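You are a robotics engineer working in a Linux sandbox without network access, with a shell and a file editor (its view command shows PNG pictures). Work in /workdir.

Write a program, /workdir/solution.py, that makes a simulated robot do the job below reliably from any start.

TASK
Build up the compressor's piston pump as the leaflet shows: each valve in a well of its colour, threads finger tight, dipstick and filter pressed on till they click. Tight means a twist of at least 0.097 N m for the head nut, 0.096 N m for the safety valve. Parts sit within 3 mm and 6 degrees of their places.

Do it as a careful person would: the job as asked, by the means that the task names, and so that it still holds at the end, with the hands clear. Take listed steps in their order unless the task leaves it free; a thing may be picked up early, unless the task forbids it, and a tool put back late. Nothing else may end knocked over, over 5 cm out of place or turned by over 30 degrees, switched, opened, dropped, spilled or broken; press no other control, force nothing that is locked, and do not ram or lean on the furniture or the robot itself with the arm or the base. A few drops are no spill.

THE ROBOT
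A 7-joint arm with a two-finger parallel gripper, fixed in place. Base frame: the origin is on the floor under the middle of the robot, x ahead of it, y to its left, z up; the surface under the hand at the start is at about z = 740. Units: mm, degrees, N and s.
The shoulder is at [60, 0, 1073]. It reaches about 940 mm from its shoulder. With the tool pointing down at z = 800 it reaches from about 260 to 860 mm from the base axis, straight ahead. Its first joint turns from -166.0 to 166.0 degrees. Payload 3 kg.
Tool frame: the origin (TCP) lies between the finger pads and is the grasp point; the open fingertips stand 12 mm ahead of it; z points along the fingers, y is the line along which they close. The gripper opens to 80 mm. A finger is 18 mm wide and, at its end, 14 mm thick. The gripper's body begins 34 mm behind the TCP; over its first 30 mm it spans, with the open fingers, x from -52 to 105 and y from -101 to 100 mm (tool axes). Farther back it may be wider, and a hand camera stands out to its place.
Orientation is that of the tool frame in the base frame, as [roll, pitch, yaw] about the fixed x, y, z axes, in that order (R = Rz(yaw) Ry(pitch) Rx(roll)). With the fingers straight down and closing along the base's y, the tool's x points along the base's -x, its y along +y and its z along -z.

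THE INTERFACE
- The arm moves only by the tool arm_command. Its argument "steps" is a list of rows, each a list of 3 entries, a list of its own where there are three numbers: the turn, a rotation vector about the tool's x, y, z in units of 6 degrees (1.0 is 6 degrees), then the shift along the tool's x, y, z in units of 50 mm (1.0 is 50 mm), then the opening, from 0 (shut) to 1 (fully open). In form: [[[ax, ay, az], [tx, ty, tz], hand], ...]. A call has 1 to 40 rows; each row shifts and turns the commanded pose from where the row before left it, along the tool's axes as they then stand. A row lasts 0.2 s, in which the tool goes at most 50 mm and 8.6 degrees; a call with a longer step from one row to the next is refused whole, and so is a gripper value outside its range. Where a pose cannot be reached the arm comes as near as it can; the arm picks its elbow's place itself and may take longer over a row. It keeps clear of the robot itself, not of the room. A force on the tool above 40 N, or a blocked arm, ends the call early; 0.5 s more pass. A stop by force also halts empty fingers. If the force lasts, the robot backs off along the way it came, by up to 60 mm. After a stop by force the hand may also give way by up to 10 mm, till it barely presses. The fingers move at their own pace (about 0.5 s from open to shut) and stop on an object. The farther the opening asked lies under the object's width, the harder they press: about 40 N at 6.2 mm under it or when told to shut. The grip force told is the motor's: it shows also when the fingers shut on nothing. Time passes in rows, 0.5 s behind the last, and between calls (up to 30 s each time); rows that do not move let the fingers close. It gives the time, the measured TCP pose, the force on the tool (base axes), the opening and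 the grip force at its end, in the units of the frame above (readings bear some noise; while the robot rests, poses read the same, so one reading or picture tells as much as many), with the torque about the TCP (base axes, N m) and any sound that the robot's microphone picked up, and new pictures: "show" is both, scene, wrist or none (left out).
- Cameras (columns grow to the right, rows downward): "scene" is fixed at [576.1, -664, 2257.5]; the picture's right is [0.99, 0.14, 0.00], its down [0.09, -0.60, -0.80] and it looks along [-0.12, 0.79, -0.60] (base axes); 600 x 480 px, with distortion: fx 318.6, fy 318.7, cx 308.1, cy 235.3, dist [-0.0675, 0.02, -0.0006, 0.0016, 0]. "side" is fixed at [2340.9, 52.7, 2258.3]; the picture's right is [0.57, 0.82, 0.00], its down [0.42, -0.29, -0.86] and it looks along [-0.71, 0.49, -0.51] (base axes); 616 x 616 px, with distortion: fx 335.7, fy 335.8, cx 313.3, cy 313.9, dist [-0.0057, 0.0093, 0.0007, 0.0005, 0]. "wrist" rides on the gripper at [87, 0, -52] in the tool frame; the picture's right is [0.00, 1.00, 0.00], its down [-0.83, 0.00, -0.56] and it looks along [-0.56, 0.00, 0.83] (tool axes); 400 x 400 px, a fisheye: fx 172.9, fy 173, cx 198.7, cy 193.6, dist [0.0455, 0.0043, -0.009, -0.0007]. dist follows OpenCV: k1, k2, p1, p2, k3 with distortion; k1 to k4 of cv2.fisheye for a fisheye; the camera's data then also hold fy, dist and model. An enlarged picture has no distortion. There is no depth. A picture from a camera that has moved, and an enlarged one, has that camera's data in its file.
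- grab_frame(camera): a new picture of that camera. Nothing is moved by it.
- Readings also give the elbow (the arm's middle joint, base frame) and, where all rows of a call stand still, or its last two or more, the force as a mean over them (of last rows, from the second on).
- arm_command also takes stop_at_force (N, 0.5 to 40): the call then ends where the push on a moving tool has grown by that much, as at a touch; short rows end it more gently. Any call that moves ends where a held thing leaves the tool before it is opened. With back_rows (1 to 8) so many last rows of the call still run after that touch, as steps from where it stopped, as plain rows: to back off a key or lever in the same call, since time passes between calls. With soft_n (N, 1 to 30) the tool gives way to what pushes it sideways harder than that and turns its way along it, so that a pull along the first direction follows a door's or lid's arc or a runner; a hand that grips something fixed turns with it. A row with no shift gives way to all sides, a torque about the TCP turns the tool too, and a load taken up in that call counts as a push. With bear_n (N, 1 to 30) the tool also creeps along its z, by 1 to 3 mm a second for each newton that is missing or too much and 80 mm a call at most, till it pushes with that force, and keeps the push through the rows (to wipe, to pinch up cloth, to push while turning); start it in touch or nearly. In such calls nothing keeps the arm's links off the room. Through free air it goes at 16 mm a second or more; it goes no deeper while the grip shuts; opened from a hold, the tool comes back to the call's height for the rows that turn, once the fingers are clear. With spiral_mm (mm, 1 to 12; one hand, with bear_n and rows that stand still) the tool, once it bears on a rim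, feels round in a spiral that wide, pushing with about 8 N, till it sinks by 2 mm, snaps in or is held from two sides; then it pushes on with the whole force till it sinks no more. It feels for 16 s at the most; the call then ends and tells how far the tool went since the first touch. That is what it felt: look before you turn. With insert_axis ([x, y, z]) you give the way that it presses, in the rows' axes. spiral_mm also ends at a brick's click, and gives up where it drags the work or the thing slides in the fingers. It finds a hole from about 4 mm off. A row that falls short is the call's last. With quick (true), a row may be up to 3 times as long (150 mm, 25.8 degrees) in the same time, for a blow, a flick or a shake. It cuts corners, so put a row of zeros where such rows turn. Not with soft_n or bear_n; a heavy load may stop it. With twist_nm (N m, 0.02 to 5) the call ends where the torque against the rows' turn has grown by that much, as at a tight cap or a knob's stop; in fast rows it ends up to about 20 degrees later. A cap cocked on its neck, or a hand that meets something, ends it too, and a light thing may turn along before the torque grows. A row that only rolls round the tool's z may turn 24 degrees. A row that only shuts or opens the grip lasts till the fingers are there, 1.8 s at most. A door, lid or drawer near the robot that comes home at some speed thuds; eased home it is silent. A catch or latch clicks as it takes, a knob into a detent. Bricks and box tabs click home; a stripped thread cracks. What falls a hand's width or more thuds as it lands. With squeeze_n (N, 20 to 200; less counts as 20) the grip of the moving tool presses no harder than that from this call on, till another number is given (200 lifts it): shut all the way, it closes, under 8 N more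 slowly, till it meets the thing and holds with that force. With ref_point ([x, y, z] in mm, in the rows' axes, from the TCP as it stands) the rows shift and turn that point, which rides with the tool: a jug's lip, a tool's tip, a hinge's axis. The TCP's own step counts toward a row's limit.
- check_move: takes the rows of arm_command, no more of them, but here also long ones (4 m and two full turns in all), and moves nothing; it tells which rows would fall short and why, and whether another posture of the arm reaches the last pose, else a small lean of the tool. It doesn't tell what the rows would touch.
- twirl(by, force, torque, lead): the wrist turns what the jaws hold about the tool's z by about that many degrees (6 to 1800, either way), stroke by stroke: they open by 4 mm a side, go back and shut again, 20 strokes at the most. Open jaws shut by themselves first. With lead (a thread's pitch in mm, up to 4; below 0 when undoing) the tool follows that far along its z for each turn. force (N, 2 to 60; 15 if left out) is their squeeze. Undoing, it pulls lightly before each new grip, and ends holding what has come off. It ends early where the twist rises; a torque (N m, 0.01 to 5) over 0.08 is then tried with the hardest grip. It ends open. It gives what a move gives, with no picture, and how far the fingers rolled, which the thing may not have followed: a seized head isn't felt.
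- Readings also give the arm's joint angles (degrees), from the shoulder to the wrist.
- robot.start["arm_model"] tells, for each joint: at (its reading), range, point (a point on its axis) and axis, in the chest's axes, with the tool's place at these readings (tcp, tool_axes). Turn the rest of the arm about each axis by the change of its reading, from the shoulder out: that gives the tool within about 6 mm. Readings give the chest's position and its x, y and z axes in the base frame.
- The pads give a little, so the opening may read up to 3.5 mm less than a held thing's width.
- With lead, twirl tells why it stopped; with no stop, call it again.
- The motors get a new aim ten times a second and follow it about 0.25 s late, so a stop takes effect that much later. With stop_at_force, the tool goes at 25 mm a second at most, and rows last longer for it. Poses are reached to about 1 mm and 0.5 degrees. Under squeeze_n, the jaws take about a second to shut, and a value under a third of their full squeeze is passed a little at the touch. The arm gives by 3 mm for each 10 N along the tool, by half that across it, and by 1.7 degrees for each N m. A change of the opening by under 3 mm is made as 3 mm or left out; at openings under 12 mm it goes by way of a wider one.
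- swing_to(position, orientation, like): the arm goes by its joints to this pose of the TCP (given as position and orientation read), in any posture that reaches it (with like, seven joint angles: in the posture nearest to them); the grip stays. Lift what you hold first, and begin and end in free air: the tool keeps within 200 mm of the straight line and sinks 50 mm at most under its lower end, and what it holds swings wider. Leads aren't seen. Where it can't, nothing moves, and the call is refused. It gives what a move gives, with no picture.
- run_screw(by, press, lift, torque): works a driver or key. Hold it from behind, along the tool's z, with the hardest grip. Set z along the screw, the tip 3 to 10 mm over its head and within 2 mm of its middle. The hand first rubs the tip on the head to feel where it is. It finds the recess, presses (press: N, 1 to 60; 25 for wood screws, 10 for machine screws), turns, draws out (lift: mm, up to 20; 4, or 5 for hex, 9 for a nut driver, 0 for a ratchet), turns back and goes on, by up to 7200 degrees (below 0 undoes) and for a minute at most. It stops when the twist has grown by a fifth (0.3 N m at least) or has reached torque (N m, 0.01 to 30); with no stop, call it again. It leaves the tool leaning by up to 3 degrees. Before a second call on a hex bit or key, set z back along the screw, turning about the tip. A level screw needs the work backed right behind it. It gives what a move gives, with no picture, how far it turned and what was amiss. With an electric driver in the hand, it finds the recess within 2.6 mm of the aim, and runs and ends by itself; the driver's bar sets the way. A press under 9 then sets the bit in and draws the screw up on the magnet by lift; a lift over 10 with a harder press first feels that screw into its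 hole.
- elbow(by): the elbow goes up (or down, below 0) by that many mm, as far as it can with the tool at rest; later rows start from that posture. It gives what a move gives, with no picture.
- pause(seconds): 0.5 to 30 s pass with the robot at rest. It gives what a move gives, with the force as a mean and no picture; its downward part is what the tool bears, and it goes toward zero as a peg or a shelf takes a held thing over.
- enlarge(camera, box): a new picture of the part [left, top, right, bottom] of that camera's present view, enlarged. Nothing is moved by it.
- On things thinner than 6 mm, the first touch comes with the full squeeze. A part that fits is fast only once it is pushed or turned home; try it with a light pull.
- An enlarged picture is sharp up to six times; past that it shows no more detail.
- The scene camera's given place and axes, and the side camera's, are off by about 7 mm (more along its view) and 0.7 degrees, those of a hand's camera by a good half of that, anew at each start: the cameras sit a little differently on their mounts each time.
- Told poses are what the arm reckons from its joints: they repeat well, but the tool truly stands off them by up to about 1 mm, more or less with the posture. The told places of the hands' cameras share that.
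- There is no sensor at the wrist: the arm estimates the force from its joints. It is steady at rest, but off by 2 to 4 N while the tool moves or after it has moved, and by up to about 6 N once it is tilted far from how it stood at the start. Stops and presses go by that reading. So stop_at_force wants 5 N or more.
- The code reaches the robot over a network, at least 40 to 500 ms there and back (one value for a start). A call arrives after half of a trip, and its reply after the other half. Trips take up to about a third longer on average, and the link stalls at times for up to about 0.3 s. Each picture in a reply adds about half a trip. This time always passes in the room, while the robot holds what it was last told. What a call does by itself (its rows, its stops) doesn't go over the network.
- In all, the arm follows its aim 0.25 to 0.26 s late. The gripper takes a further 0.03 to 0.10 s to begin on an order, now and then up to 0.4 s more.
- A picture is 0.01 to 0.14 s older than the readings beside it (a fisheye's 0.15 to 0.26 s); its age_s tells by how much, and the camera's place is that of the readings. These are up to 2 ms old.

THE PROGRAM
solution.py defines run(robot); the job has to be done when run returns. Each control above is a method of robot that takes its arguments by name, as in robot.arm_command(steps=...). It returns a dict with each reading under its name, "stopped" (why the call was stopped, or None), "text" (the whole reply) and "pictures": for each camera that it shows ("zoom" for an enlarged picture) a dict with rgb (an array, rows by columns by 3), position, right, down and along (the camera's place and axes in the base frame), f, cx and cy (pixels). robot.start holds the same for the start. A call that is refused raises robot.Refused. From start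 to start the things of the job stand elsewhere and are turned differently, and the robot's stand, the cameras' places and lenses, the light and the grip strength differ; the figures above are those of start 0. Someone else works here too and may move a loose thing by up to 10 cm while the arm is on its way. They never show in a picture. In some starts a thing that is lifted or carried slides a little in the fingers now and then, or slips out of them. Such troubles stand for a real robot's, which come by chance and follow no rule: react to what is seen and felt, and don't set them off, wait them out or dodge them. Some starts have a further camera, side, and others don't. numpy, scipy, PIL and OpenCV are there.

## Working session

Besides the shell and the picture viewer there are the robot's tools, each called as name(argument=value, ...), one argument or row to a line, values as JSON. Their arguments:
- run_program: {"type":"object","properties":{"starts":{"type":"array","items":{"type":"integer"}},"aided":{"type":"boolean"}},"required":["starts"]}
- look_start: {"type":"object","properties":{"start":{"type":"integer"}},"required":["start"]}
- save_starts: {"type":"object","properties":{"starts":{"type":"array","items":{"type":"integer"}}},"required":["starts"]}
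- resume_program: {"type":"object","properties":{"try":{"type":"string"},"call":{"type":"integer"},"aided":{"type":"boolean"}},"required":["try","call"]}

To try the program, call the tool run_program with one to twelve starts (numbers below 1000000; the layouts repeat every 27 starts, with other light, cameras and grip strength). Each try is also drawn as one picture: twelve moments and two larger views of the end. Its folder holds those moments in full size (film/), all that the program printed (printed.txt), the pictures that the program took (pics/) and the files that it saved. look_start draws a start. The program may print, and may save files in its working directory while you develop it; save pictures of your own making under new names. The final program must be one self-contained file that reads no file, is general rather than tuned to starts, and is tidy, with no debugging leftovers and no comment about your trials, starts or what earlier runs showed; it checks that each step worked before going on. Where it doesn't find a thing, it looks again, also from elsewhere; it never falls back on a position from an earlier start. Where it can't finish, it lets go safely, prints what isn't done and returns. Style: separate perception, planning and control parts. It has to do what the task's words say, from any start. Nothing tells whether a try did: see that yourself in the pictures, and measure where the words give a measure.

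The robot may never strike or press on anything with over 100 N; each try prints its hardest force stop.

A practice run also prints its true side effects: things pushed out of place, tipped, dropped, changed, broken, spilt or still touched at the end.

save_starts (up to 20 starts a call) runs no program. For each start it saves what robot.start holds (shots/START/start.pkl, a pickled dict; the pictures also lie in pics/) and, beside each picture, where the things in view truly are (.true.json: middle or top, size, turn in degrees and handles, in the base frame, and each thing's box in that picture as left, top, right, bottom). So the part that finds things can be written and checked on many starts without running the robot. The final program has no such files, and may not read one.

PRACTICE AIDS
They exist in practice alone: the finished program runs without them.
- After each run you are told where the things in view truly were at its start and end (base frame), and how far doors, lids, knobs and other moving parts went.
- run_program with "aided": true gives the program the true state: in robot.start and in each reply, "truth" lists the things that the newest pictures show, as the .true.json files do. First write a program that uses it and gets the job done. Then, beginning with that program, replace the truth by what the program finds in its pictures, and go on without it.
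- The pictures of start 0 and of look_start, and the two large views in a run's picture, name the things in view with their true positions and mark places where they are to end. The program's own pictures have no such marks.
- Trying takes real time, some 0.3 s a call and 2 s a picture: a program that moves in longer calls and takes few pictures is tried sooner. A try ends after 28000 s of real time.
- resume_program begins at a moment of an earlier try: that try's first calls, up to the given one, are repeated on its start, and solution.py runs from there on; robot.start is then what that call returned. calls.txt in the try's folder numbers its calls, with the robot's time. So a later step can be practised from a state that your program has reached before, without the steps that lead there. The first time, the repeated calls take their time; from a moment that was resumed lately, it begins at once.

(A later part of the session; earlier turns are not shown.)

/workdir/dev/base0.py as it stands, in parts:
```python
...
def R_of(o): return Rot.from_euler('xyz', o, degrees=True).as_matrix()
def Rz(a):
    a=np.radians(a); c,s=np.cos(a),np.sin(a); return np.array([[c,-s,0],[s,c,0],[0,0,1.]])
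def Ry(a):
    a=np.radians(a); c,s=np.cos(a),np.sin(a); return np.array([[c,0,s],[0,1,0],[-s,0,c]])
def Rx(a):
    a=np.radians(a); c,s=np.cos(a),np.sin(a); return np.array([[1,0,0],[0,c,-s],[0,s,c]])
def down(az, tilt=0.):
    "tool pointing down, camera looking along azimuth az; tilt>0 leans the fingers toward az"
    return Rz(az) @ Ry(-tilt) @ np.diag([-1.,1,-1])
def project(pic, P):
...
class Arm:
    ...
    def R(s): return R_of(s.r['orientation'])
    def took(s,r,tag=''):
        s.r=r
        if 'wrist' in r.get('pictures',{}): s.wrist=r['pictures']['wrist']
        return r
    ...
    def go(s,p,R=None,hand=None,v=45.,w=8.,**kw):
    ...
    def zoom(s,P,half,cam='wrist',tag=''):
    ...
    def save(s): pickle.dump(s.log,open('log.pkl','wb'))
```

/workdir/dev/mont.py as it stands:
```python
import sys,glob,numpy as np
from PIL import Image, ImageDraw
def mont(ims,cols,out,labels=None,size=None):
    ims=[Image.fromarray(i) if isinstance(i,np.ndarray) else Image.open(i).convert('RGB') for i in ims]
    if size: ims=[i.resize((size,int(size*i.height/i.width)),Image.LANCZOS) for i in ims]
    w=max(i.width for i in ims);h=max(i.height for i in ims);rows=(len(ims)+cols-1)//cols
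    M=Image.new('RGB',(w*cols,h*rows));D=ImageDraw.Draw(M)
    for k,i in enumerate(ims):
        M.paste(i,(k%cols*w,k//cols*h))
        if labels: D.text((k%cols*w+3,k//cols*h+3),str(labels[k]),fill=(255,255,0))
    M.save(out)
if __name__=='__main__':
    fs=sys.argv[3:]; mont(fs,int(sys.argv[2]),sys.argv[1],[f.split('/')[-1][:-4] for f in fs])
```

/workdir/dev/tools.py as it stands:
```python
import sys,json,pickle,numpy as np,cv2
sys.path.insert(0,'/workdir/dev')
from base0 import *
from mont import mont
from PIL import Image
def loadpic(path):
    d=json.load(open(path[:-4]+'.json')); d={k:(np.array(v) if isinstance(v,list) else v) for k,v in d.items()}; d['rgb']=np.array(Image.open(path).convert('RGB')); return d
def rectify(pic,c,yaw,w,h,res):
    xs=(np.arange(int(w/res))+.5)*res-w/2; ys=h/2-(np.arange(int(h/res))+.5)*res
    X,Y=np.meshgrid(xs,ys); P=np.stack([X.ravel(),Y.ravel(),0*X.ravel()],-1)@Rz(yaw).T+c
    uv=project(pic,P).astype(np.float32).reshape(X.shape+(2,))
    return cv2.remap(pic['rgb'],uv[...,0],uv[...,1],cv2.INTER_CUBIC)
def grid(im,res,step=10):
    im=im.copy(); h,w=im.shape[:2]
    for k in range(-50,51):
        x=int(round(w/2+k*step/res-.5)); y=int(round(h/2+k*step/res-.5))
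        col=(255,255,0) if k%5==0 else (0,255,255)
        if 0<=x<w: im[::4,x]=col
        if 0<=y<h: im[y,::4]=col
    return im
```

View /workdir/view/b.png

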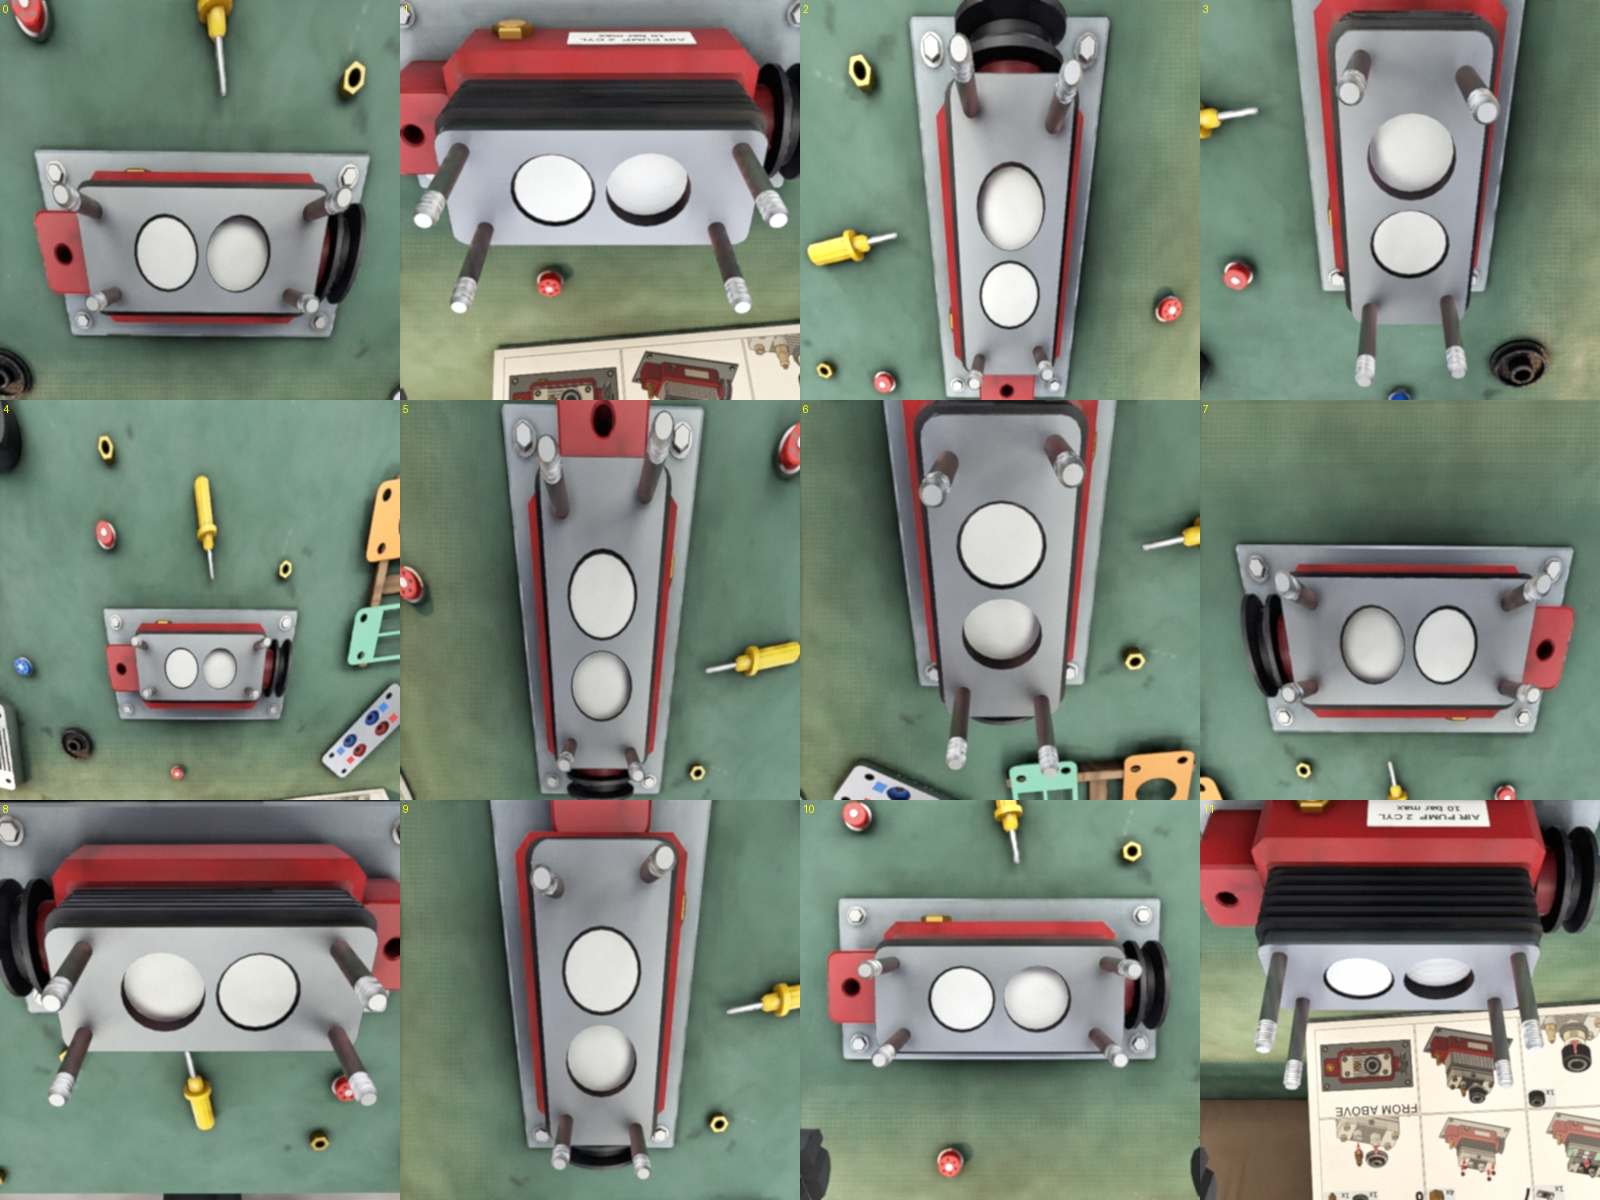

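View /workdir/view/c.png

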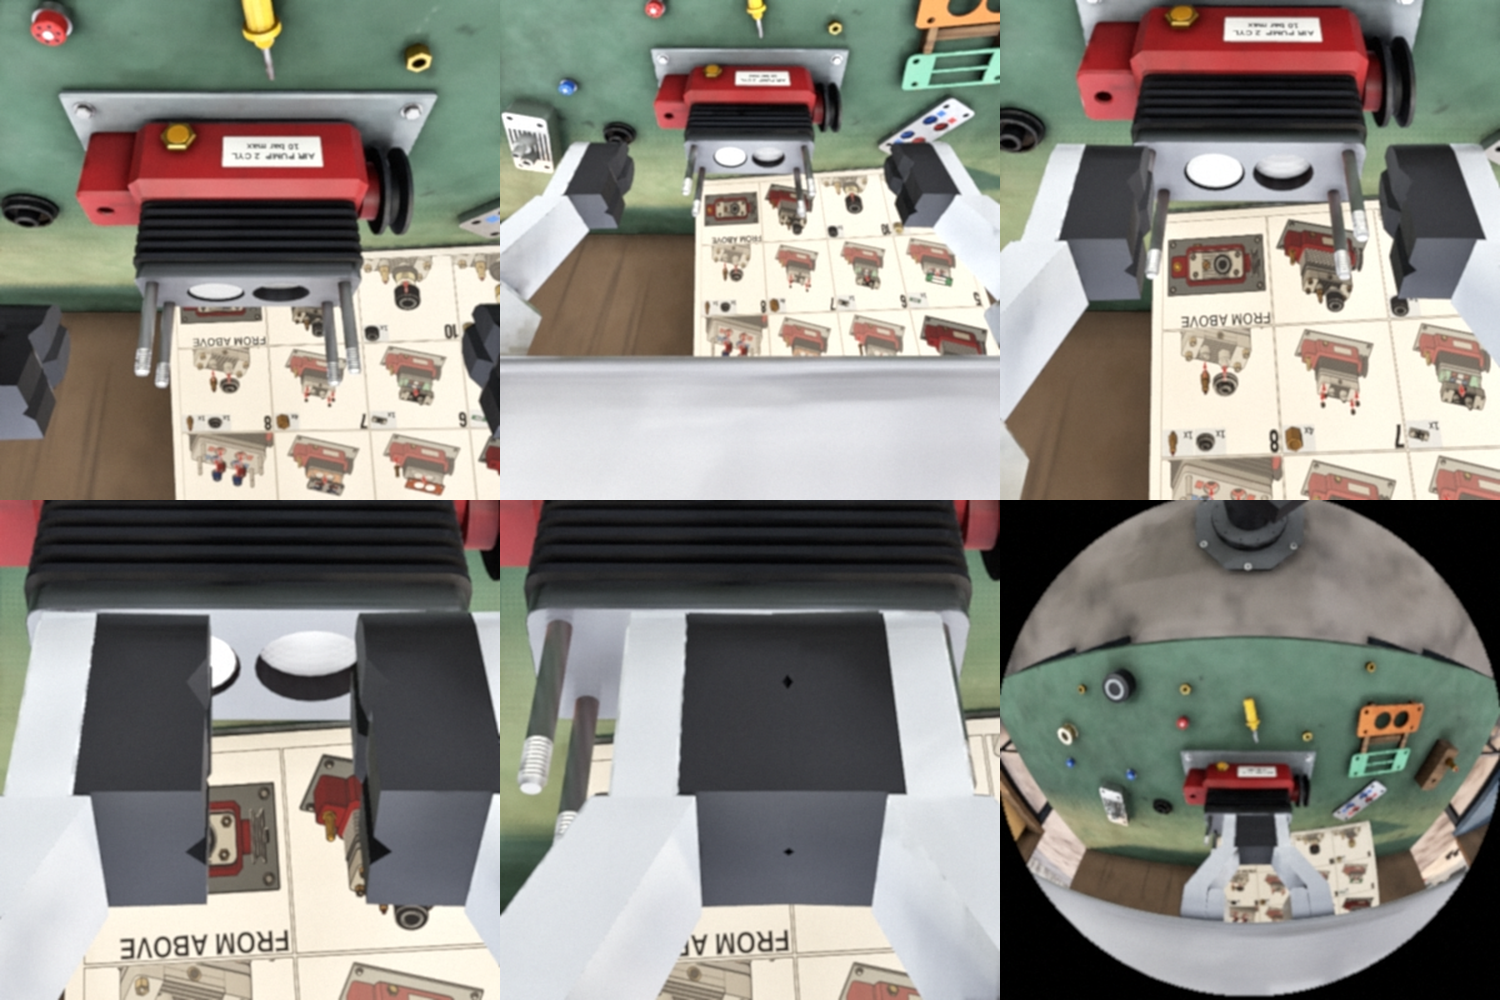

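```bash
cd /workdir/dev; python3 -c "
from tools import *
np.set_printoptions(precision=4,suppress=True,linewidth=200)
for i in range(0,14):
    s=pickle.load(open(f'../shots/{i}/start.pkl','rb')); w=s['pictures']['wrist']; R=R_of(s['orientation'])
    print(i,R.T@(w['position']-s['position']),R.T@w['right'],R.T@w['along'],w['f'],w['cx'],w['cy'],w['dist'],w['rgb'].shape, s['joint angles'])
"; python3 -c "import cv2,scipy,numpy;print(cv2.__version__,scipy.__version__,numpy.__version__)"
```

```text
0 [ 86.9  -0.3 -52.6] [ 0.0019  1.     -0.0002] [-0.5632  0.0012  0.8263] 172.9 198.7 193.6 [ 0.0455  0.0043 -0.009  -0.0007] (400, 400, 3) [79.1, -3.7, 0.6, 115.5, 0.0, 68.1, 79.7]
1 [ 86.2  -0.2 -52.9] [-0.0002  1.      0.0009] [-0.5616 -0.0008  0.8274] 172.9 198.7 193.6 [ 0.0455  0.0043 -0.009  -0.0007] (400, 400, 3) [65.6, -8.2, 0.3, 129.3, 0.0, 59.0, 65.9]
2 [ 86.5926   0.049  -52.8489] [ 0.0006  1.     -0.0029] [-0.5624  0.0027  0.8268] 172.9 198.7 193.6 [ 0.0455  0.0043 -0.009  -0.0007] (400, 400, 3) [14.9, -19.8, 75.0, 114.3, 20.2, 72.1, 82.6]
3 [ 86.4004   0.1492 -53.    ] [0.0022 1.     0.0007] [-0.5626  0.0007  0.8268] 172.9 198.7 193.6 [ 0.0455  0.0043 -0.009  -0.0007] (400, 400, 3) [2.7, -23.8, 0.6, 135.4, 0.3, 68.5, 3.2]
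4 [ 86.4918   0.1917 -52.5489] [0.0006 1.     0.0007] [-0.5629 -0.0003  0.8264] 172.9 198.7 193.6 [ 0.0455  0.0043 -0.009  -0.0007] (400, 400, 3) [19.3, -23.0, 2.5, 129.9, 1.1, 73.1, 21.2]
5 [ 84.9  -0.3 -50.9] [-0.      1.      0.0018] [-0.5617 -0.0015  0.8273] 172.9 198.7 193.6 [ 0.0455  0.0043 -0.009  -0.0007] (400, 400, 3) [-12.3, -14.4, -1.6, 122.2, -0.4, 72.2, -13.7]
6 [ 86.3924   0.3    -52.8493] [-0.0007  1.      0.0007] [-0.5627 -0.001   0.8267] 172.9 198.7 193.6 [ 0.0455  0.0043 -0.009  -0.0007] (400, 400, 3) [0.9, -21.8, 0.3, 130.9, 0.1, 71.0, 1.1]
7 [ 86.7002   0.0433 -52.7   ] [-0.0006  1.      0.0006] [-0.5626 -0.0009  0.8267] 172.9 198.7 193.6 [ 0.0455  0.0043 -0.009  -0.0007] (400, 400, 3) [76.1, -16.8, 1.1, 137.3, 0.3, 59.4, 76.8]
8 [ 86.3922   0.2506 -52.9493] [-0.0004  1.      0.0004] [-0.5617 -0.0006  0.8273] 172.9 198.7 193.6 [ 0.0455  0.0043 -0.009  -0.0007] (400, 400, 3) [58.8, -26.5, 34.5, 135.1, 15.9, 68.0, 84.3]
9 [ 86.2993   0.3586 -52.7007] [-0.0013  1.     -0.0006] [-0.5629 -0.0003  0.8265] 172.9 198.7 193.6 [ 0.0455  0.0043 -0.009  -0.0007] (400, 400, 3) [28.1, -29.9, 0.1, 142.8, 0.0, 67.1, 28.1]
10 [ 86.6085   0.143  -52.5511] [-0.0008  1.      0.0009] [-0.563  -0.0011  0.8265] 172.9 198.7 193.6 [ 0.0455  0.0043 -0.009  -0.0007] (400, 400, 3) [3.7, -50.3, 39.3, 139.0, 29.3, 84.7, 28.3]
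11 [ 86.2995   0.2583 -52.9005] [ 0.0011  1.     -0.0003] [-0.5641  0.0009  0.8258] 172.9 198.7 193.6 [ 0.0455  0.0043 -0.009  -0.0007] (400, 400, 3) [10.2, -25.1, 1.4, 145.6, 0.6, 59.5, 11.0]
12 [ 86.5  -0.2 -52.9] [0.0006 1.     0.0005] [-0.5624 -0.0001  0.8268] 172.9 198.7 193.6 [ 0.0455  0.0043 -0.009  -0.0007] (400, 400, 3) [50.5, -26.1, 44.4, 129.1, 19.0, 71.2, 85.5]
13 [ 86.7084   0.1545 -52.7514] [-0.0001  1.     -0.0014] [-0.56    0.0011  0.8285] 172.9 198.7 193.6 [ 0.0455  0.0043 -0.009  -0.0007] (400, 400, 3) [68.4, -30.8, 21.6, 146.9, 12.2, 62.6, 81.3]
4.12.0 1.16.1 2.3.5
```

```bash
cd /workdir/dev; python3 -c "
from tools import *
np.set_printoptions(precision=2,suppress=True,linewidth=200)
print([tuple(np.round(R_of(s['orientation']).T@(s['pictures']['wrist']['position']-s['position']),1).tolist()) for s in (pickle.load(open(f'../shots/{i}/start.pkl','rb')) for i in range(40))])
L=pickle.load(open('../runs/006_start2/log.pkl','rb'))
C=np.array([491.5,495.3,850])
mont([grid(rectify(L[i],C+[0,0,dz],-45,240,130,.3),.3) for i in (10,0) for dz in (0,50,-106,-50)],2,'../view/a.png')"
```

```text
[(86.9, -0.3, -52.6), (86.2, -0.2, -52.9), (86.6, 0.0, -52.8), (86.4, 0.1, -53.0), (86.5, 0.2, -52.5), (84.9, -0.3, -50.9), (86.4, 0.3, -52.8), (86.7, 0.0, -52.7), (86.4, 0.3, -52.9), (86.3, 0.4, -52.7), (86.6, 0.1, -52.6), (86.3, 0.3, -52.9), (86.5, -0.2, -52.9), (86.7, 0.2, -52.8), (86.4, -0.2, -52.5), (86.6, 0.3, -53.0), (86.4, -0.2, -52.5), (86.4, -0.1, -52.9), (86.3, 0.2, -52.7), (86.7, -0.3, -52.5), (86.0, -0.4, -52.5), (86.4, 0.2, -52.8), (86.3, -0.0, -52.8), (86.6, 0.1, -52.7), (86.5, -0.0, -52.8), (86.6, -0.4, -52.7), (86.4, -0.2, -52.4), (86.3, -0.2, -52.5), (86.4, 0.1, -52.4), (86.3, -0.6, -52.8), (86.5, -0.1, -52.9), (86.7, 0.1, -52.8), (86.4, 0.0, -52.6),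 (86.4, 0.2, -52.8), (86.4, 0.1, -52.8), (86.1, -0.3, -52.8), (86.0, -0.1, -52.5), (86.6, -0.2, -52.6), (86.5, -0.2, -52.9), (86.7, -0.1, -52.9)]
```

View /workdir/view/a.png

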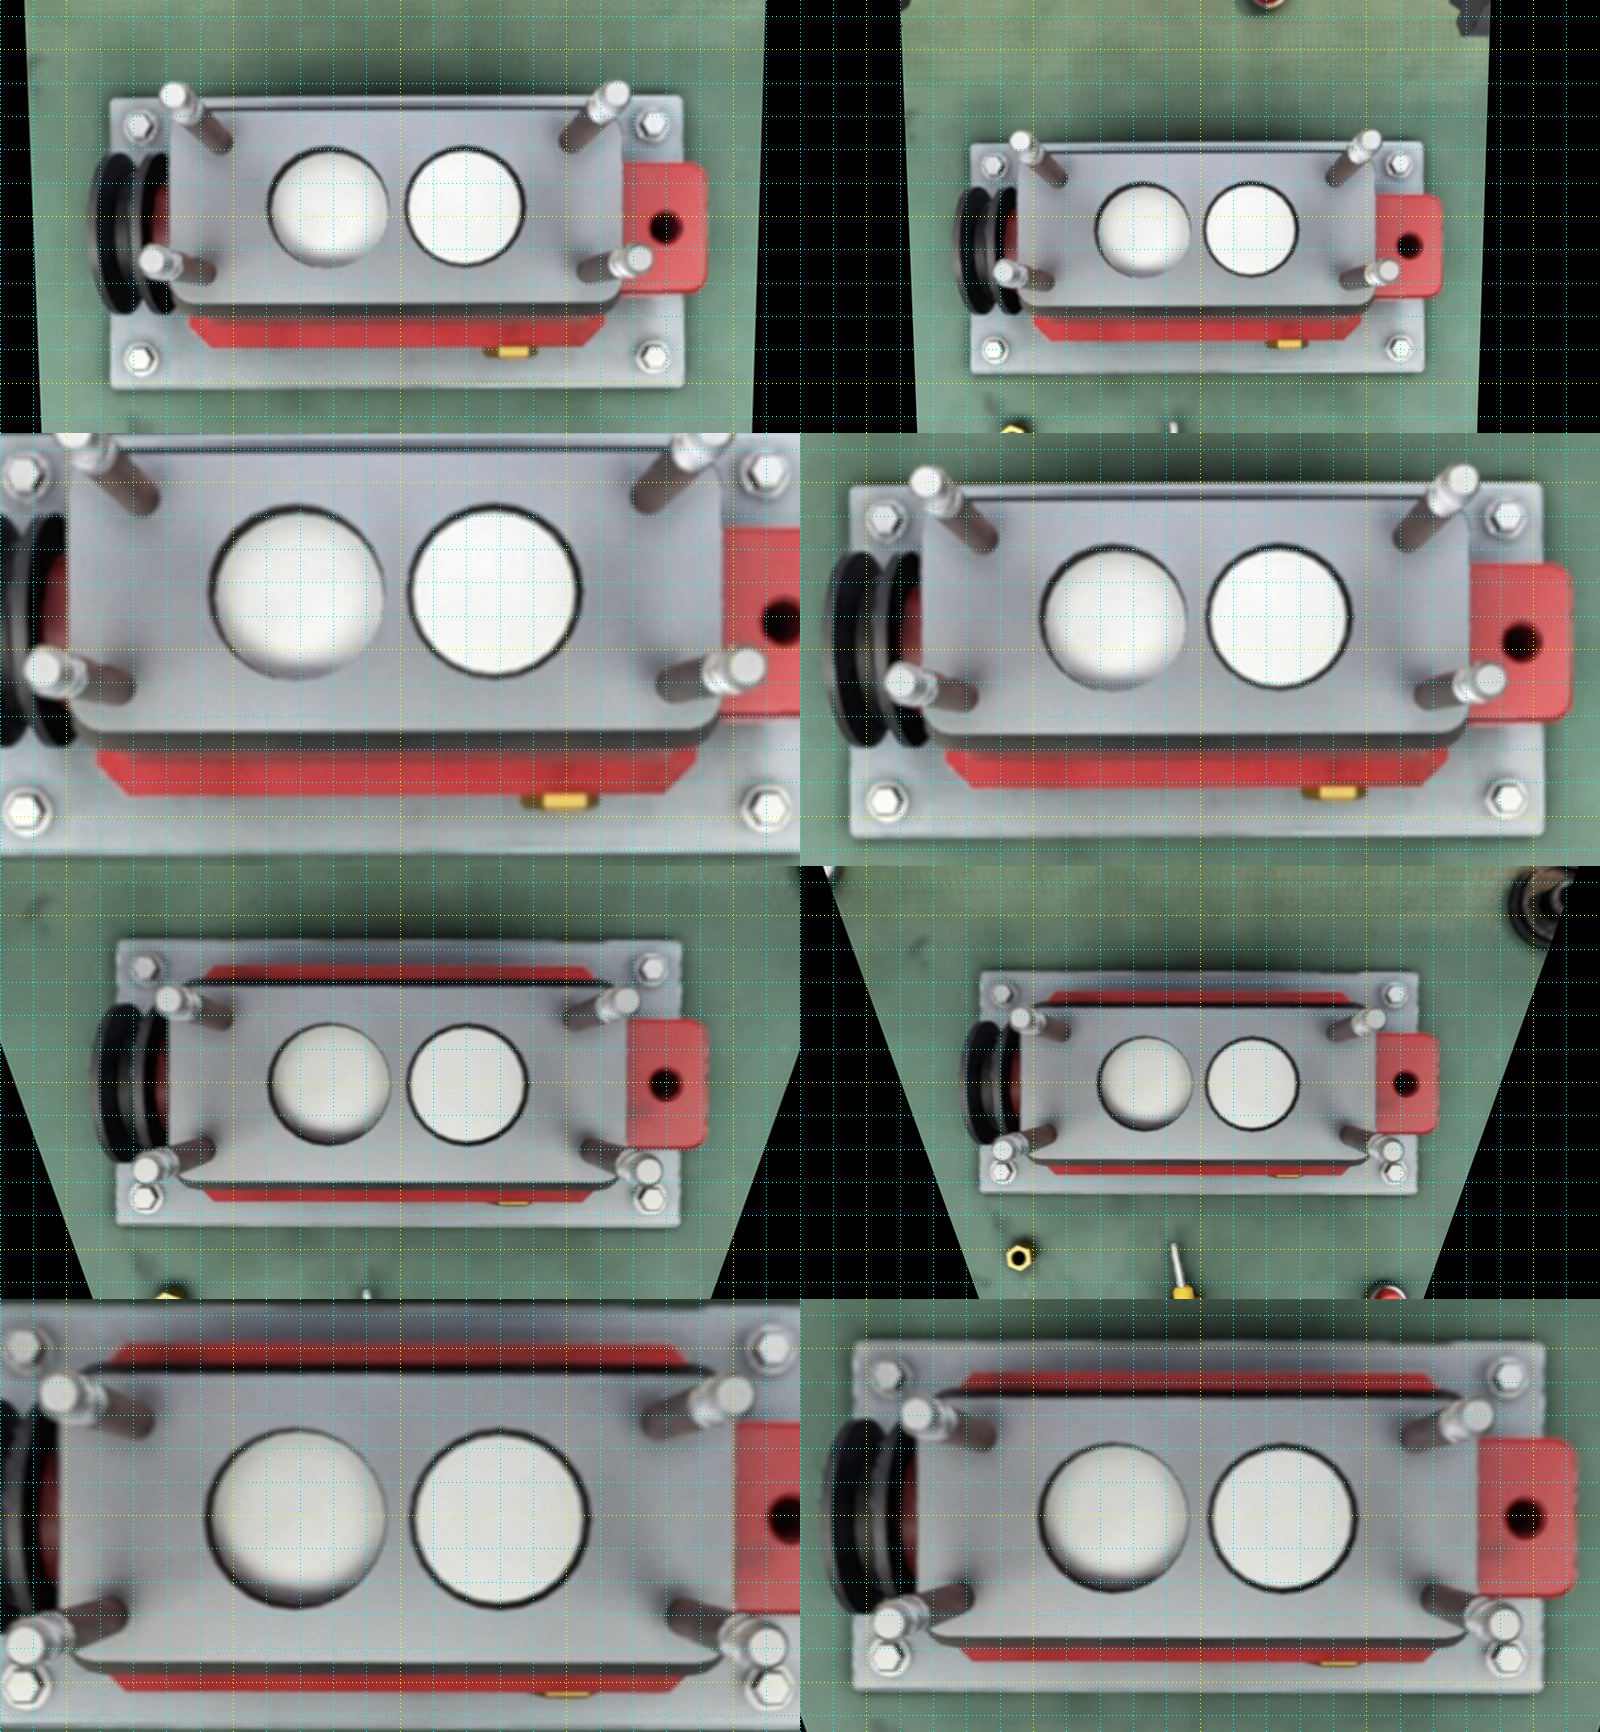

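```bash
cd /workdir/dev; cat > fit0.py <<'EOF'
from tools import *
from scipy.optimize import least_squares
def circle(x,y,z,r,pol=0,n=None,a0=0,a1=360):
    n=n or max(16,int(2*np.pi*r/1.5)); a=np.radians(np.linspace(a0,a1,n,endpoint=False)+.5*(a1-a0)/n)
    return np.c_[x+r*np.cos(a),y+r*np.sin(a),np.full(n,z),-np.sin(a),np.cos(a),np.zeros(n),np.full(n,pol)]
def line(a,b,pol=0,n=None):
    a=np.array(a,float);b=np.array(b,float);L=np.linalg.norm(b-a); n=n or max(3,int(L/2.5)); t=(np.arange(n)+.5)/n
    return np.c_[a+t[:,None]*(b-a),np.tile((b-a)/L,(n,1)),np.full(n,pol)]
def rect(w,h,z,r,pol=0,cx=0,n=(30,12)):
    a,b=w/2,h/2
    return np.vstack([line((cx-a+r,-b,z),(cx+a-r,-b,z),pol,n[0]),line((cx+a,-b+r,z),(cx+a,b-r,z),pol,n[1]),line((cx+a-r,b,z),(cx-a+r,b,z),pol,n[0]),line((cx-a,b-r,z),(cx-a,-b+r,z),pol,n[1])])
def corrected(pic,m):
    A=np.array([pic['right'],pic['down'],pic['along']]); q=dict(pic)
    q['position']=pic['position']+m[:3]@A; B=Rot.from_rotvec(m[3:],degrees=True).as_matrix().T@A
    q['right'],q['down'],q['along']=B; return q
def place(E,pose):
    R=Rz(pose[3]) if len(pose)==4 else Rz(pose[3])@Ry(pose[4])@Rx(pose[5]); return E[:,:3]@R.T+pose[:3],E[:,3:6]@R.T
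def search(pic,P,T,pol,rng,thr=4):
    uv=project(pic,P); t=project(pic,P+T*.1)-uv; sc=np.linalg.norm(t,axis=1)*10; t/=np.linalg.norm(t,axis=1,keepdims=True)
    n=np.c_[t[:,1],-t[:,0]]  # points to left of travel seen from above (inside of CCW)
    s=np.arange(-rng,rng+.01,.5)
    if 'fl' not in pic: pic['fl']=cv2.GaussianBlur(pic['rgb'].astype(np.float32),(0,0),.7)
    prof=0
    for k in (-1,0,1):
        q=(uv[:,None]+n[:,None]*s[None,:,None]+k*t[:,None]).astype(np.float32)
        prof=prof+cv2.remap(pic['fl'],q[...,0],q[...,1],cv2.INTER_LINEAR,borderMode=cv2.BORDER_REPLICATE)/3
    d=(prof[:,2:]-prof[:,:-2]); s=s[1:-1]
    g=np.linalg.norm(d,axis=2)/1.732; g=np.where((pol[:,None]==0)|(d.sum(2)*pol[:,None]>0),g,0)
    pk=np.zeros_like(g); pk[:,1:-1]=np.where((g[:,1:-1]>=g[:,:-2])&(g[:,1:-1]>=g[:,2:]),g[:,1:-1],0)
    i=np.clip(np.argmax(np.sqrt(pk)*np.exp(-.5*(s/(rng*.7))**2),1),1,len(s)-2); r=np.arange(len(i))
    a,b,c=g[r,i-1],g[r,i],g[r,i+1]; off=s[i]+.5*np.clip(.5*(a-c)/np.minimum(a-2*b+c,-1e-6),-1,1)
    H,W=pic['rgb'].shape[:2]
    ok=(pk[r,i]>thr)&(uv[:,0]>3)&(uv[:,0]<W-4)&(uv[:,1]>3)&(uv[:,1]<H-4)
    return uv+n*off[:,None],n,ok,sc
def fit(pics,build,x0,rngs=(10,6,4,3,2.5,2.5),free=None,prior=None):
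    "build(x,k,pic)->(pic,P,T,pol)"
    x=np.array(x0,float); free=np.arange(len(x)) if free is None else np.array(free)
    for rng in rngs:
        obs=[]
        for k,p in enumerate(pics):
            q,P,T,pol=build(x,k,p); obs.append(search(q,P,T,pol,rng))
        def res(y,split=False):
            z=x.copy(); z[free]=y; o=[]
            for k,p in enumerate(pics):
                q,P,T,pol=build(z,k,p); u,n,ok,sc=obs[k]; o.append((((project(q,P)-u)*n).sum(1))[ok])
            if split: return o
            if prior: o.append(prior(z))
            return np.concatenate(o)
        s=least_squares(res,x[free],loss='cauchy',f_scale=max(.4,rng/6),diff_step=None,max_nfev=8); x[free]=s.x
    print('med res px',[round(float(np.median(abs(r))),2) for r in res(s.x,True)],[f'{o[2].mean():.2f}' for o in obs])
    return x
def draw(pic,P,k=2):
    im=cv2.resize(pic['rgb'],None,fx=k,fy=k,interpolation=cv2.INTER_CUBIC)
    for u,v in project(pic,P):
        if abs(u)<5000 and abs(v)<5000: cv2.circle(im,(int(round((u+.5)*k-.5)),int(round((v+.5)*k-.5))),1,(255,0,255),-1)
    return im
EOF
cat > m1.py <<'EOF'
from fit0 import *
np.set_printoptions(precision=3,suppress=True,linewidth=200)
L=pickle.load(open('../runs/006_start2/log.pkl','rb'))[:12]
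names='x y z yaw mx my mz rx ry rz bx br dw dh sfx sfy sbx sby sz sr pw ph pz pc hx hz hr'.split()
x0=[491.3,495.3,850,-45, 0,0,0,0,0,0, 21,18.3,136,59,57,-19,52,19,46,3.2,250,126,-106,0,98,-50,5.5]
def model(x):
    g=dict(zip(names,x))
    E=[circle(s*g['bx'],0,0,g['br'],-1,60) for s in(-1,1)]+[rect(g['dw'],g['dh'],0,10,0),rect(g['pw'],g['ph'],g['pz'],6,1,g['pc'])]
    E+=[circle(s*g['sfx'],g['sfy'],g['sz'],g['sr'],0,16) for s in(-1,1)]+[circle(s*g['sbx'],g['sby'],g['sz'],g['sr'],0,16) for s in(-1,1)]
    E+=[circle(g['hx'],0,g['hz'],g['hr'],-1,24)]
    return np.vstack(E)
def build(x,k,p):
    E=model(x); P,T=place(E,x[:4]); return corrected(p,x[4:10]),P,T,E[:,6]
for p in L: p['fl']=cv2.GaussianBlur(p['rgb'].astype(np.float32),(0,0),.7)
x=np.array(x0,float); x[4]=-3.5
x=fit(L,lambda x,k,p:(lambda q:(q[0],q[1][:120],q[2][:120],q[3][:120]))(build(x,k,p)),x,free=range(12),rngs=(14,10,6,4,3))
print(dict(zip(names,x.round(2).tolist())))
x=fit(L,build,x,rngs=(12,8,6,4,3,2.5))
print(dict(zip(names,x.round(2).tolist())))
np.save('m1.npy',x)
mont([draw(*build(x,k,L[k])[:2]) for k in (0,1,5,10)],2,'../view/a.png')
EOF
time python3 m1.py
```

```text
med res px [0.93, 0.28, 0.23, 0.37, 0.67, 0.43, 0.49, 0.15, 0.47, 0.24, 0.42, 0.53] ['0.97', '0.80', '1.00', '0.83', '0.91', '1.00', '0.83', '1.00', '0.82', '0.85', '0.92', '0.68']
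{'x': 494.26, 'y': 495.8, 'z': 853.79, 'yaw': -44.94, 'mx': -4.12, 'my': 1.95, 'mz': 4.38, 'rx': 0.35, 'ry': 0.44, 'rz': -0.07, 'bx': 20.06, 'br': 17.98, 'dw': 136.0, 'dh': 59.0, 'sfx': 57.0, 'sfy': -19.0, 'sbx': 52.0, 'sby': 19.0, 'sz': 46.0, 'sr': 3.2, 'pw': 250.0, 'ph': 126.0, 'pz': -106.0, 'pc': 0.0, 'hx': 98.0, 'hz': -50.0, 'hr': 5.5}
med res px [0.53, 0.38, 0.25, 0.39, 0.28, 0.56, 0.31, 0.3, 0.56, 0.23, 0.48, 0.98] ['0.91', '0.69', '0.92', '0.77', '0.93', '0.89', '0.77', '0.95', '0.72', '0.82', '0.85', '0.64']
{'x': 494.31, 'y': 495.84, 'z': 853.26, 'yaw': -44.92, 'mx': -3.38, 'my': 0.31, 'mz': 4.27, 'rx': -0.03, 'ry': 0.24, 'rz': -0.1, 'bx': 20.07, 'br': 17.98, 'dw': 132.91, 'dh': 56.73, 'sfx': 56.37, 'sfy': -19.26, 'sbx': 51.32, 'sby': 19.06, 'sz': 49.76, 'sr': 2.71, 'pw': 243.6, 'ph': 124.17, 'pz': -105.56, 'pc': -0.39, 'hx': 97.49, 'hz': -55.9, 'hr': 5.84}
real	0m9.149s
user	0m14.782s
sys	0m0.056s
```

View /workdir/view/a.png

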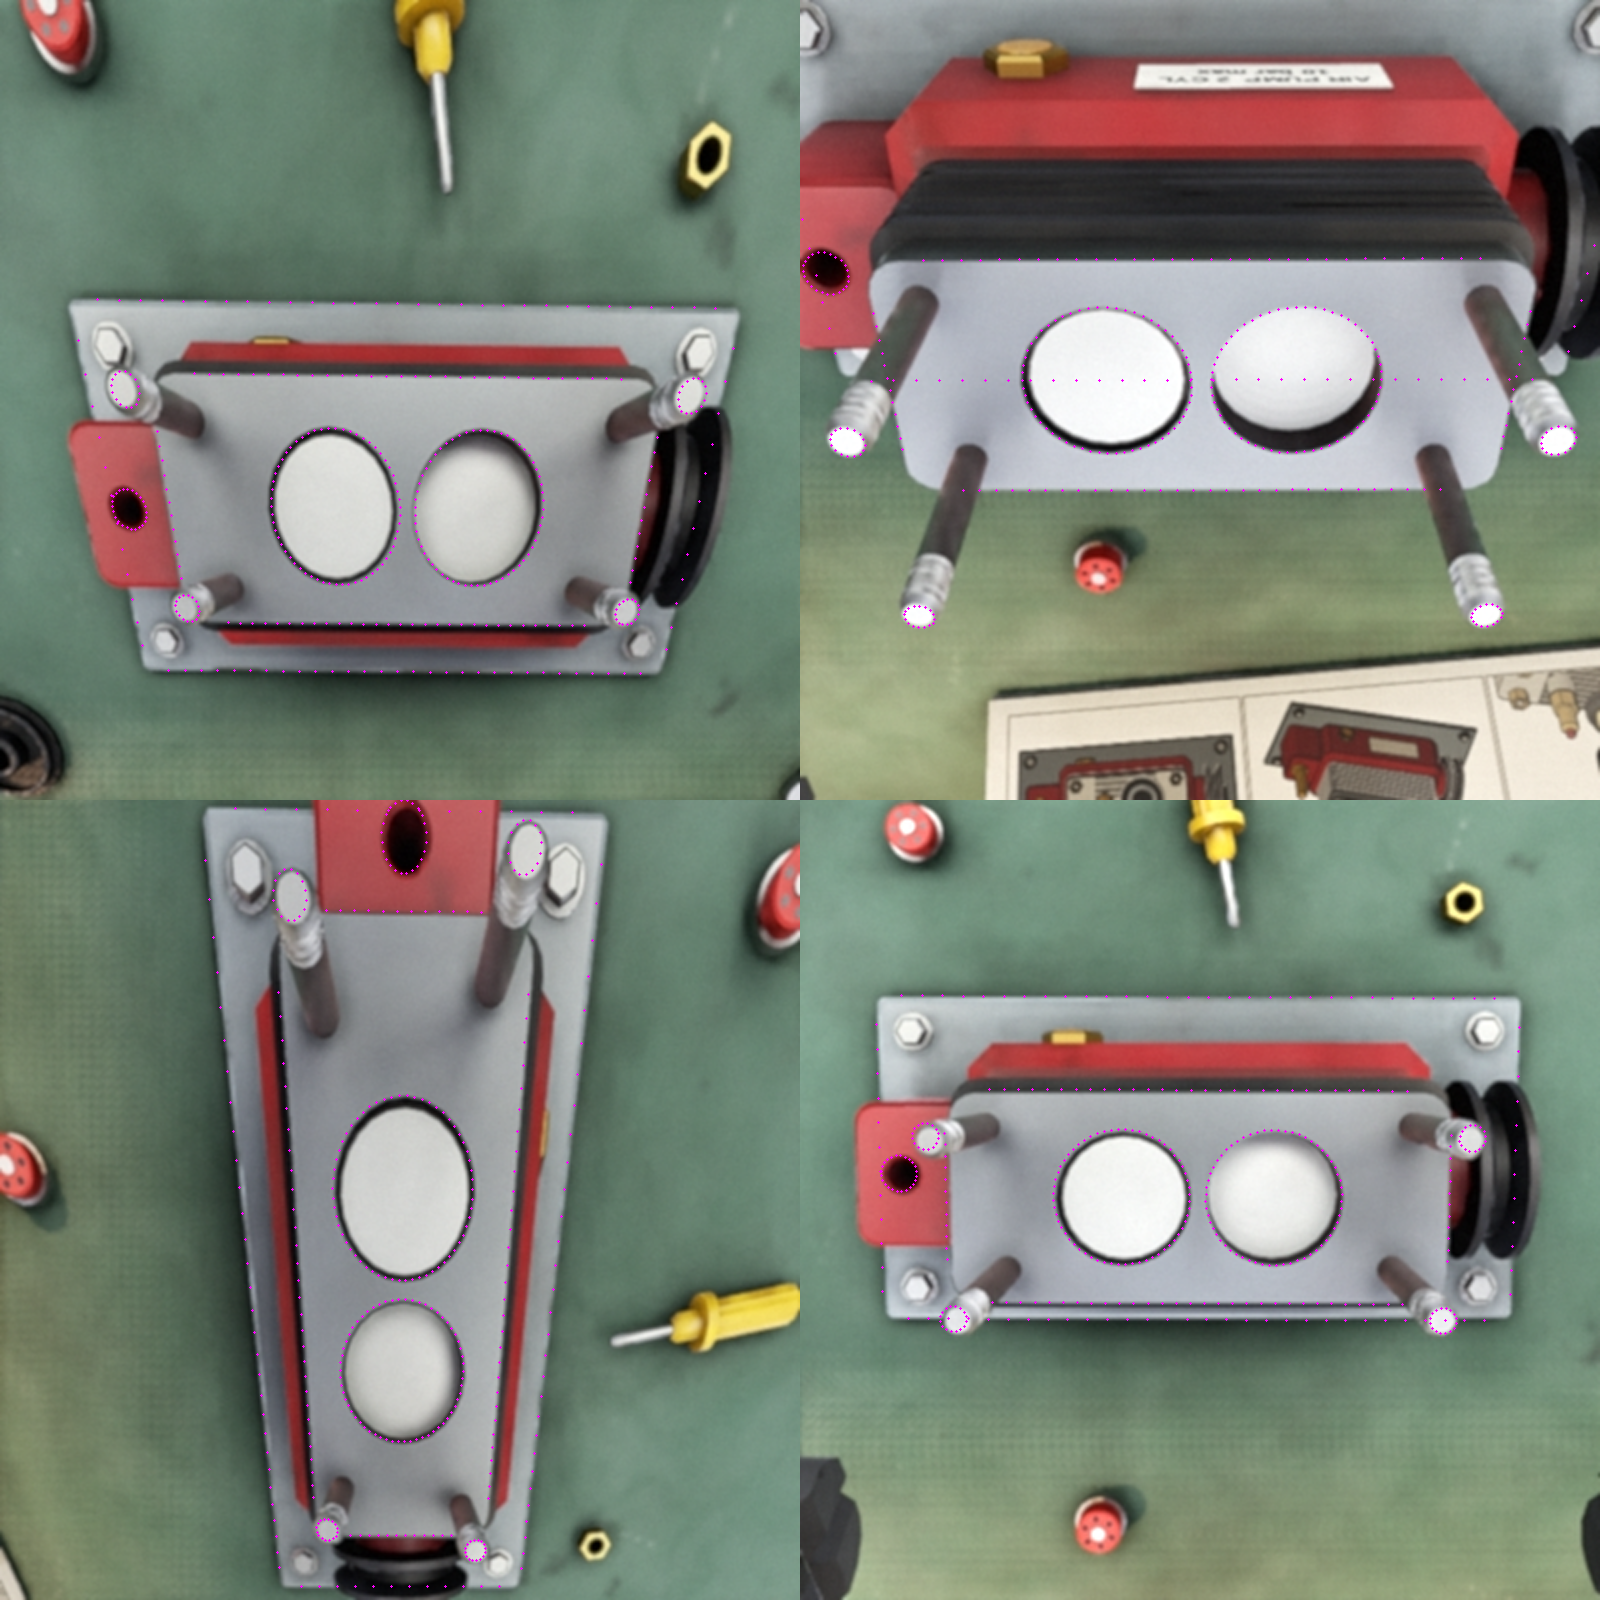

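```bash
cd /workdir/dev; cat > e4.py <<'EOF'
def run(robot):
    a=Arm(robot)
    z=np.array([0,0,1.])
    C=np.array([494.3,495.8,850])
    def U(az): return np.array([np.cos(np.radians(az)),np.sin(np.radians(az)),0])
    def still(n=2): return a.took(robot.arm_command(steps=[[[0,0,0],[0,0,0],a.hand]]*n,show='none'))
    S=robot.start['pictures']['scene']['position']
    P=np.array([450,0,1200.])
    a.go([400,300,1200],down(45))
    d=P-S; d/=np.linalg.norm(d)
    h=np.cross(d,z); h/=np.linalg.norm(h); dn=np.cross(d,h); dn*=-np.sign(dn[2])
    for name,x,zz,hand in (('y',-h,dn,1),('x',-d,dn,1),('x',-d,dn,.2),('-x',d,dn,.2)):
        R=np.c_[x,np.cross(zz,x),zz]
        try: r=a.took(robot.swing_to(position=[float(v) for v in P],orientation=[float(v) for v in Rot.from_matrix(R).as_euler('xyz',degrees=True)]))
        except robot.Refused as e: print(name,e); continue
        a.hand=hand; still(4); print(name,a.r['joint angles'])
        a.zoom(P-zz*50,62,cam='scene',tag='hand'); a.zoom(P-zz*120,110,cam='scene',tag='hand')
    P=np.array([450,0,1300.]); d=P-S; d/=np.linalg.norm(d); h=np.cross(d,z); h/=np.linalg.norm(h)
    R=np.c_[np.cross(h,-d),h,-d]
    try:
        r=a.took(robot.swing_to(position=[float(v) for v in P],orientation=[float(v) for v in Rot.from_matrix(R).as_euler('xyz',degrees=True)]))
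        a.zoom(P+d*40,70,cam='scene',tag='hand')
    except robot.Refused as e: print(e)
    a.took(robot.swing_to(position=[450,200,1200],orientation=[180,0,-150],like=[20,-10,0,120,0,70,0]))
    a.go([470,470,1080],down(45,0),hand=1)
    for az,off,h,tilt,half in ((45,60,170,0,65),(45,-20,130,0,65),(-45,60,170,0,65),(135,60,170,0,65),(225,60,170,0,65),(135,0,140,0,65)):
        r=a.go(C+U(az)*off+z*h,down(az,tilt)); p0=r['position']; r=still(); print(p0,r['position'],r['orientation'],r['joint angles'],C+U(az)*off+z*h)
        a.zoom(C+z*15,half,tag='pump'); a.zoom(C+z*15,half,tag='pump2')
    a.go(C+U(45)*-100+z*150,down(45,0))
    # edge of the bench, gasket rest
    for P,azs in (([253,612,750],(52,142)),):
        for az in azs:
            a.go([a.p[0],a.p[1],1000]); a.go(np.array(P)+U(az)*-60+z*250,down(az)); a.go(np.array(P)+U(az)*-60+z*110,down(az)); still(); a.zoom(P,50,tag='rest')
    a.go([a.p[0],a.p[1],1000]); a.go([150,650,1000],down(75))
    for op in (1,0.5,0.2,0):
        a.hand=op; r=still(4); print(r['opening'])
        a.zoom(a.p,{1:90,.5:60,.2:40,0:34}[op],tag='finger'); a.log[-1]['opening']=r['opening']
    a.save()
EOF
cat base0.py e4.py > ../solution.py
```

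```text
(no output)
```

run_program(
  starts=[2],
)

```text
start 2: the program crashed; ended at 7 s after 5 calls; force stops 0; side effects: none; picture: runs/007_start2/film.png
truly, at the start (base frame, mm): copper gasket middle [223.0, 575.0, 755.0], turned -38.0 degrees; valve plate middle [371.0, 737.0, 745.0], turned -170.0 degrees; delivery valve middle [483.0, 334.0, 747.0], turned 142.0 degrees; intake valve middle [664.0, 322.0, 747.0], turned -16.0 degrees; intake valve middle [763.0, 190.0, 747.0], turned -151.0 degrees; head gasket middle [282.0, 650.0, 755.0], turned -38.0 degrees; cylinder head middle [793.0, 337.0, 767.0], turned 30.0 degrees; pleated element middle [679.0, 162.0, 751.0], turned 74.0 degrees; pump dipstick middle [403.0, 412.0, 750.0], turned -58.0 degrees; safety valve middle [149.0, 754.0, 793.0], turned -52.0 degrees; filter base middle [706.0, 425.0, 749.0], turned 143.0 degrees; filter cover middle [501.0, 216.0, 754.0], turned 163.0 degrees
truly, at the end (base frame, mm): copper gasket middle [223.0, 575.0, 755.0], turned -38.0 degrees; valve plate middle [371.0, 737.0, 745.0], turned -170.0 degrees; delivery valve middle [483.0, 334.0, 747.0], turned 142.0 degrees; intake valve middle [664.0, 322.0, 747.0], turned -16.0 degrees; intake valve middle [763.0, 190.0, 747.0], turned -151.0 degrees; head gasket middle [282.0, 650.0, 755.0], turned -38.0 degrees; cylinder head middle [793.0, 337.0, 767.0], turned 30.0 degrees; pleated element middle [679.0, 162.0, 751.0], turned 74.0 degrees; head nut middle [562.0, 155.0, 745.0], turned -84.0 degrees; head nut middle [435.0, 303.0, 745.0], turned 20.0 degrees; pump dipstick middle [403.0, 412.0, 750.0], turned -58.0 degrees; safety valve middle [149.0, 754.0, 793.0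], turned -52.0 degrees; filter base middle [706.0, 425.0, 749.0], turned 143.0 degrees; filter cover middle [501.0, 216.0, 754.0], turned 163.0 degrees
y [-15.7, -24.5, 21.6, 123.1, -12.9, 92.0, 28.7]
Traceback (most recent call last):
  File "solution.py", line 84, in run
    a.zoom(P-zz*50,62,cam='scene',tag='hand'); a.zoom(P-zz*120,110,cam='scene',tag='hand')
                                               ~~~~~~^^^^^^^^^^^^^^^^^^^^^^^^^^^^^^^^^^^^^
  File "solution.py", line 62, in zoom
    r=s.robot.enlarge(camera=cam,box=[float(u-half),float(v-half),float(u+half),float(v+half)])
Refused: -4.199709981365999 is not a number from 0 to 480
```

```bash
cd /workdir/dev; python3 - <<'EOF'
s=open('base0.py').read()
s=s.replace("        r=s.robot.enlarge(camera=cam","        H,W=pic['rgb'].shape[:2]; u=np.clip(u,half,W-half); v=np.clip(v,half,H-half)\n        r=s.robot.enlarge(camera=cam")
open('base0.py','w').write(s)
EOF
cat base0.py e4.py > ../solution.py
```

```text
(no output)
```

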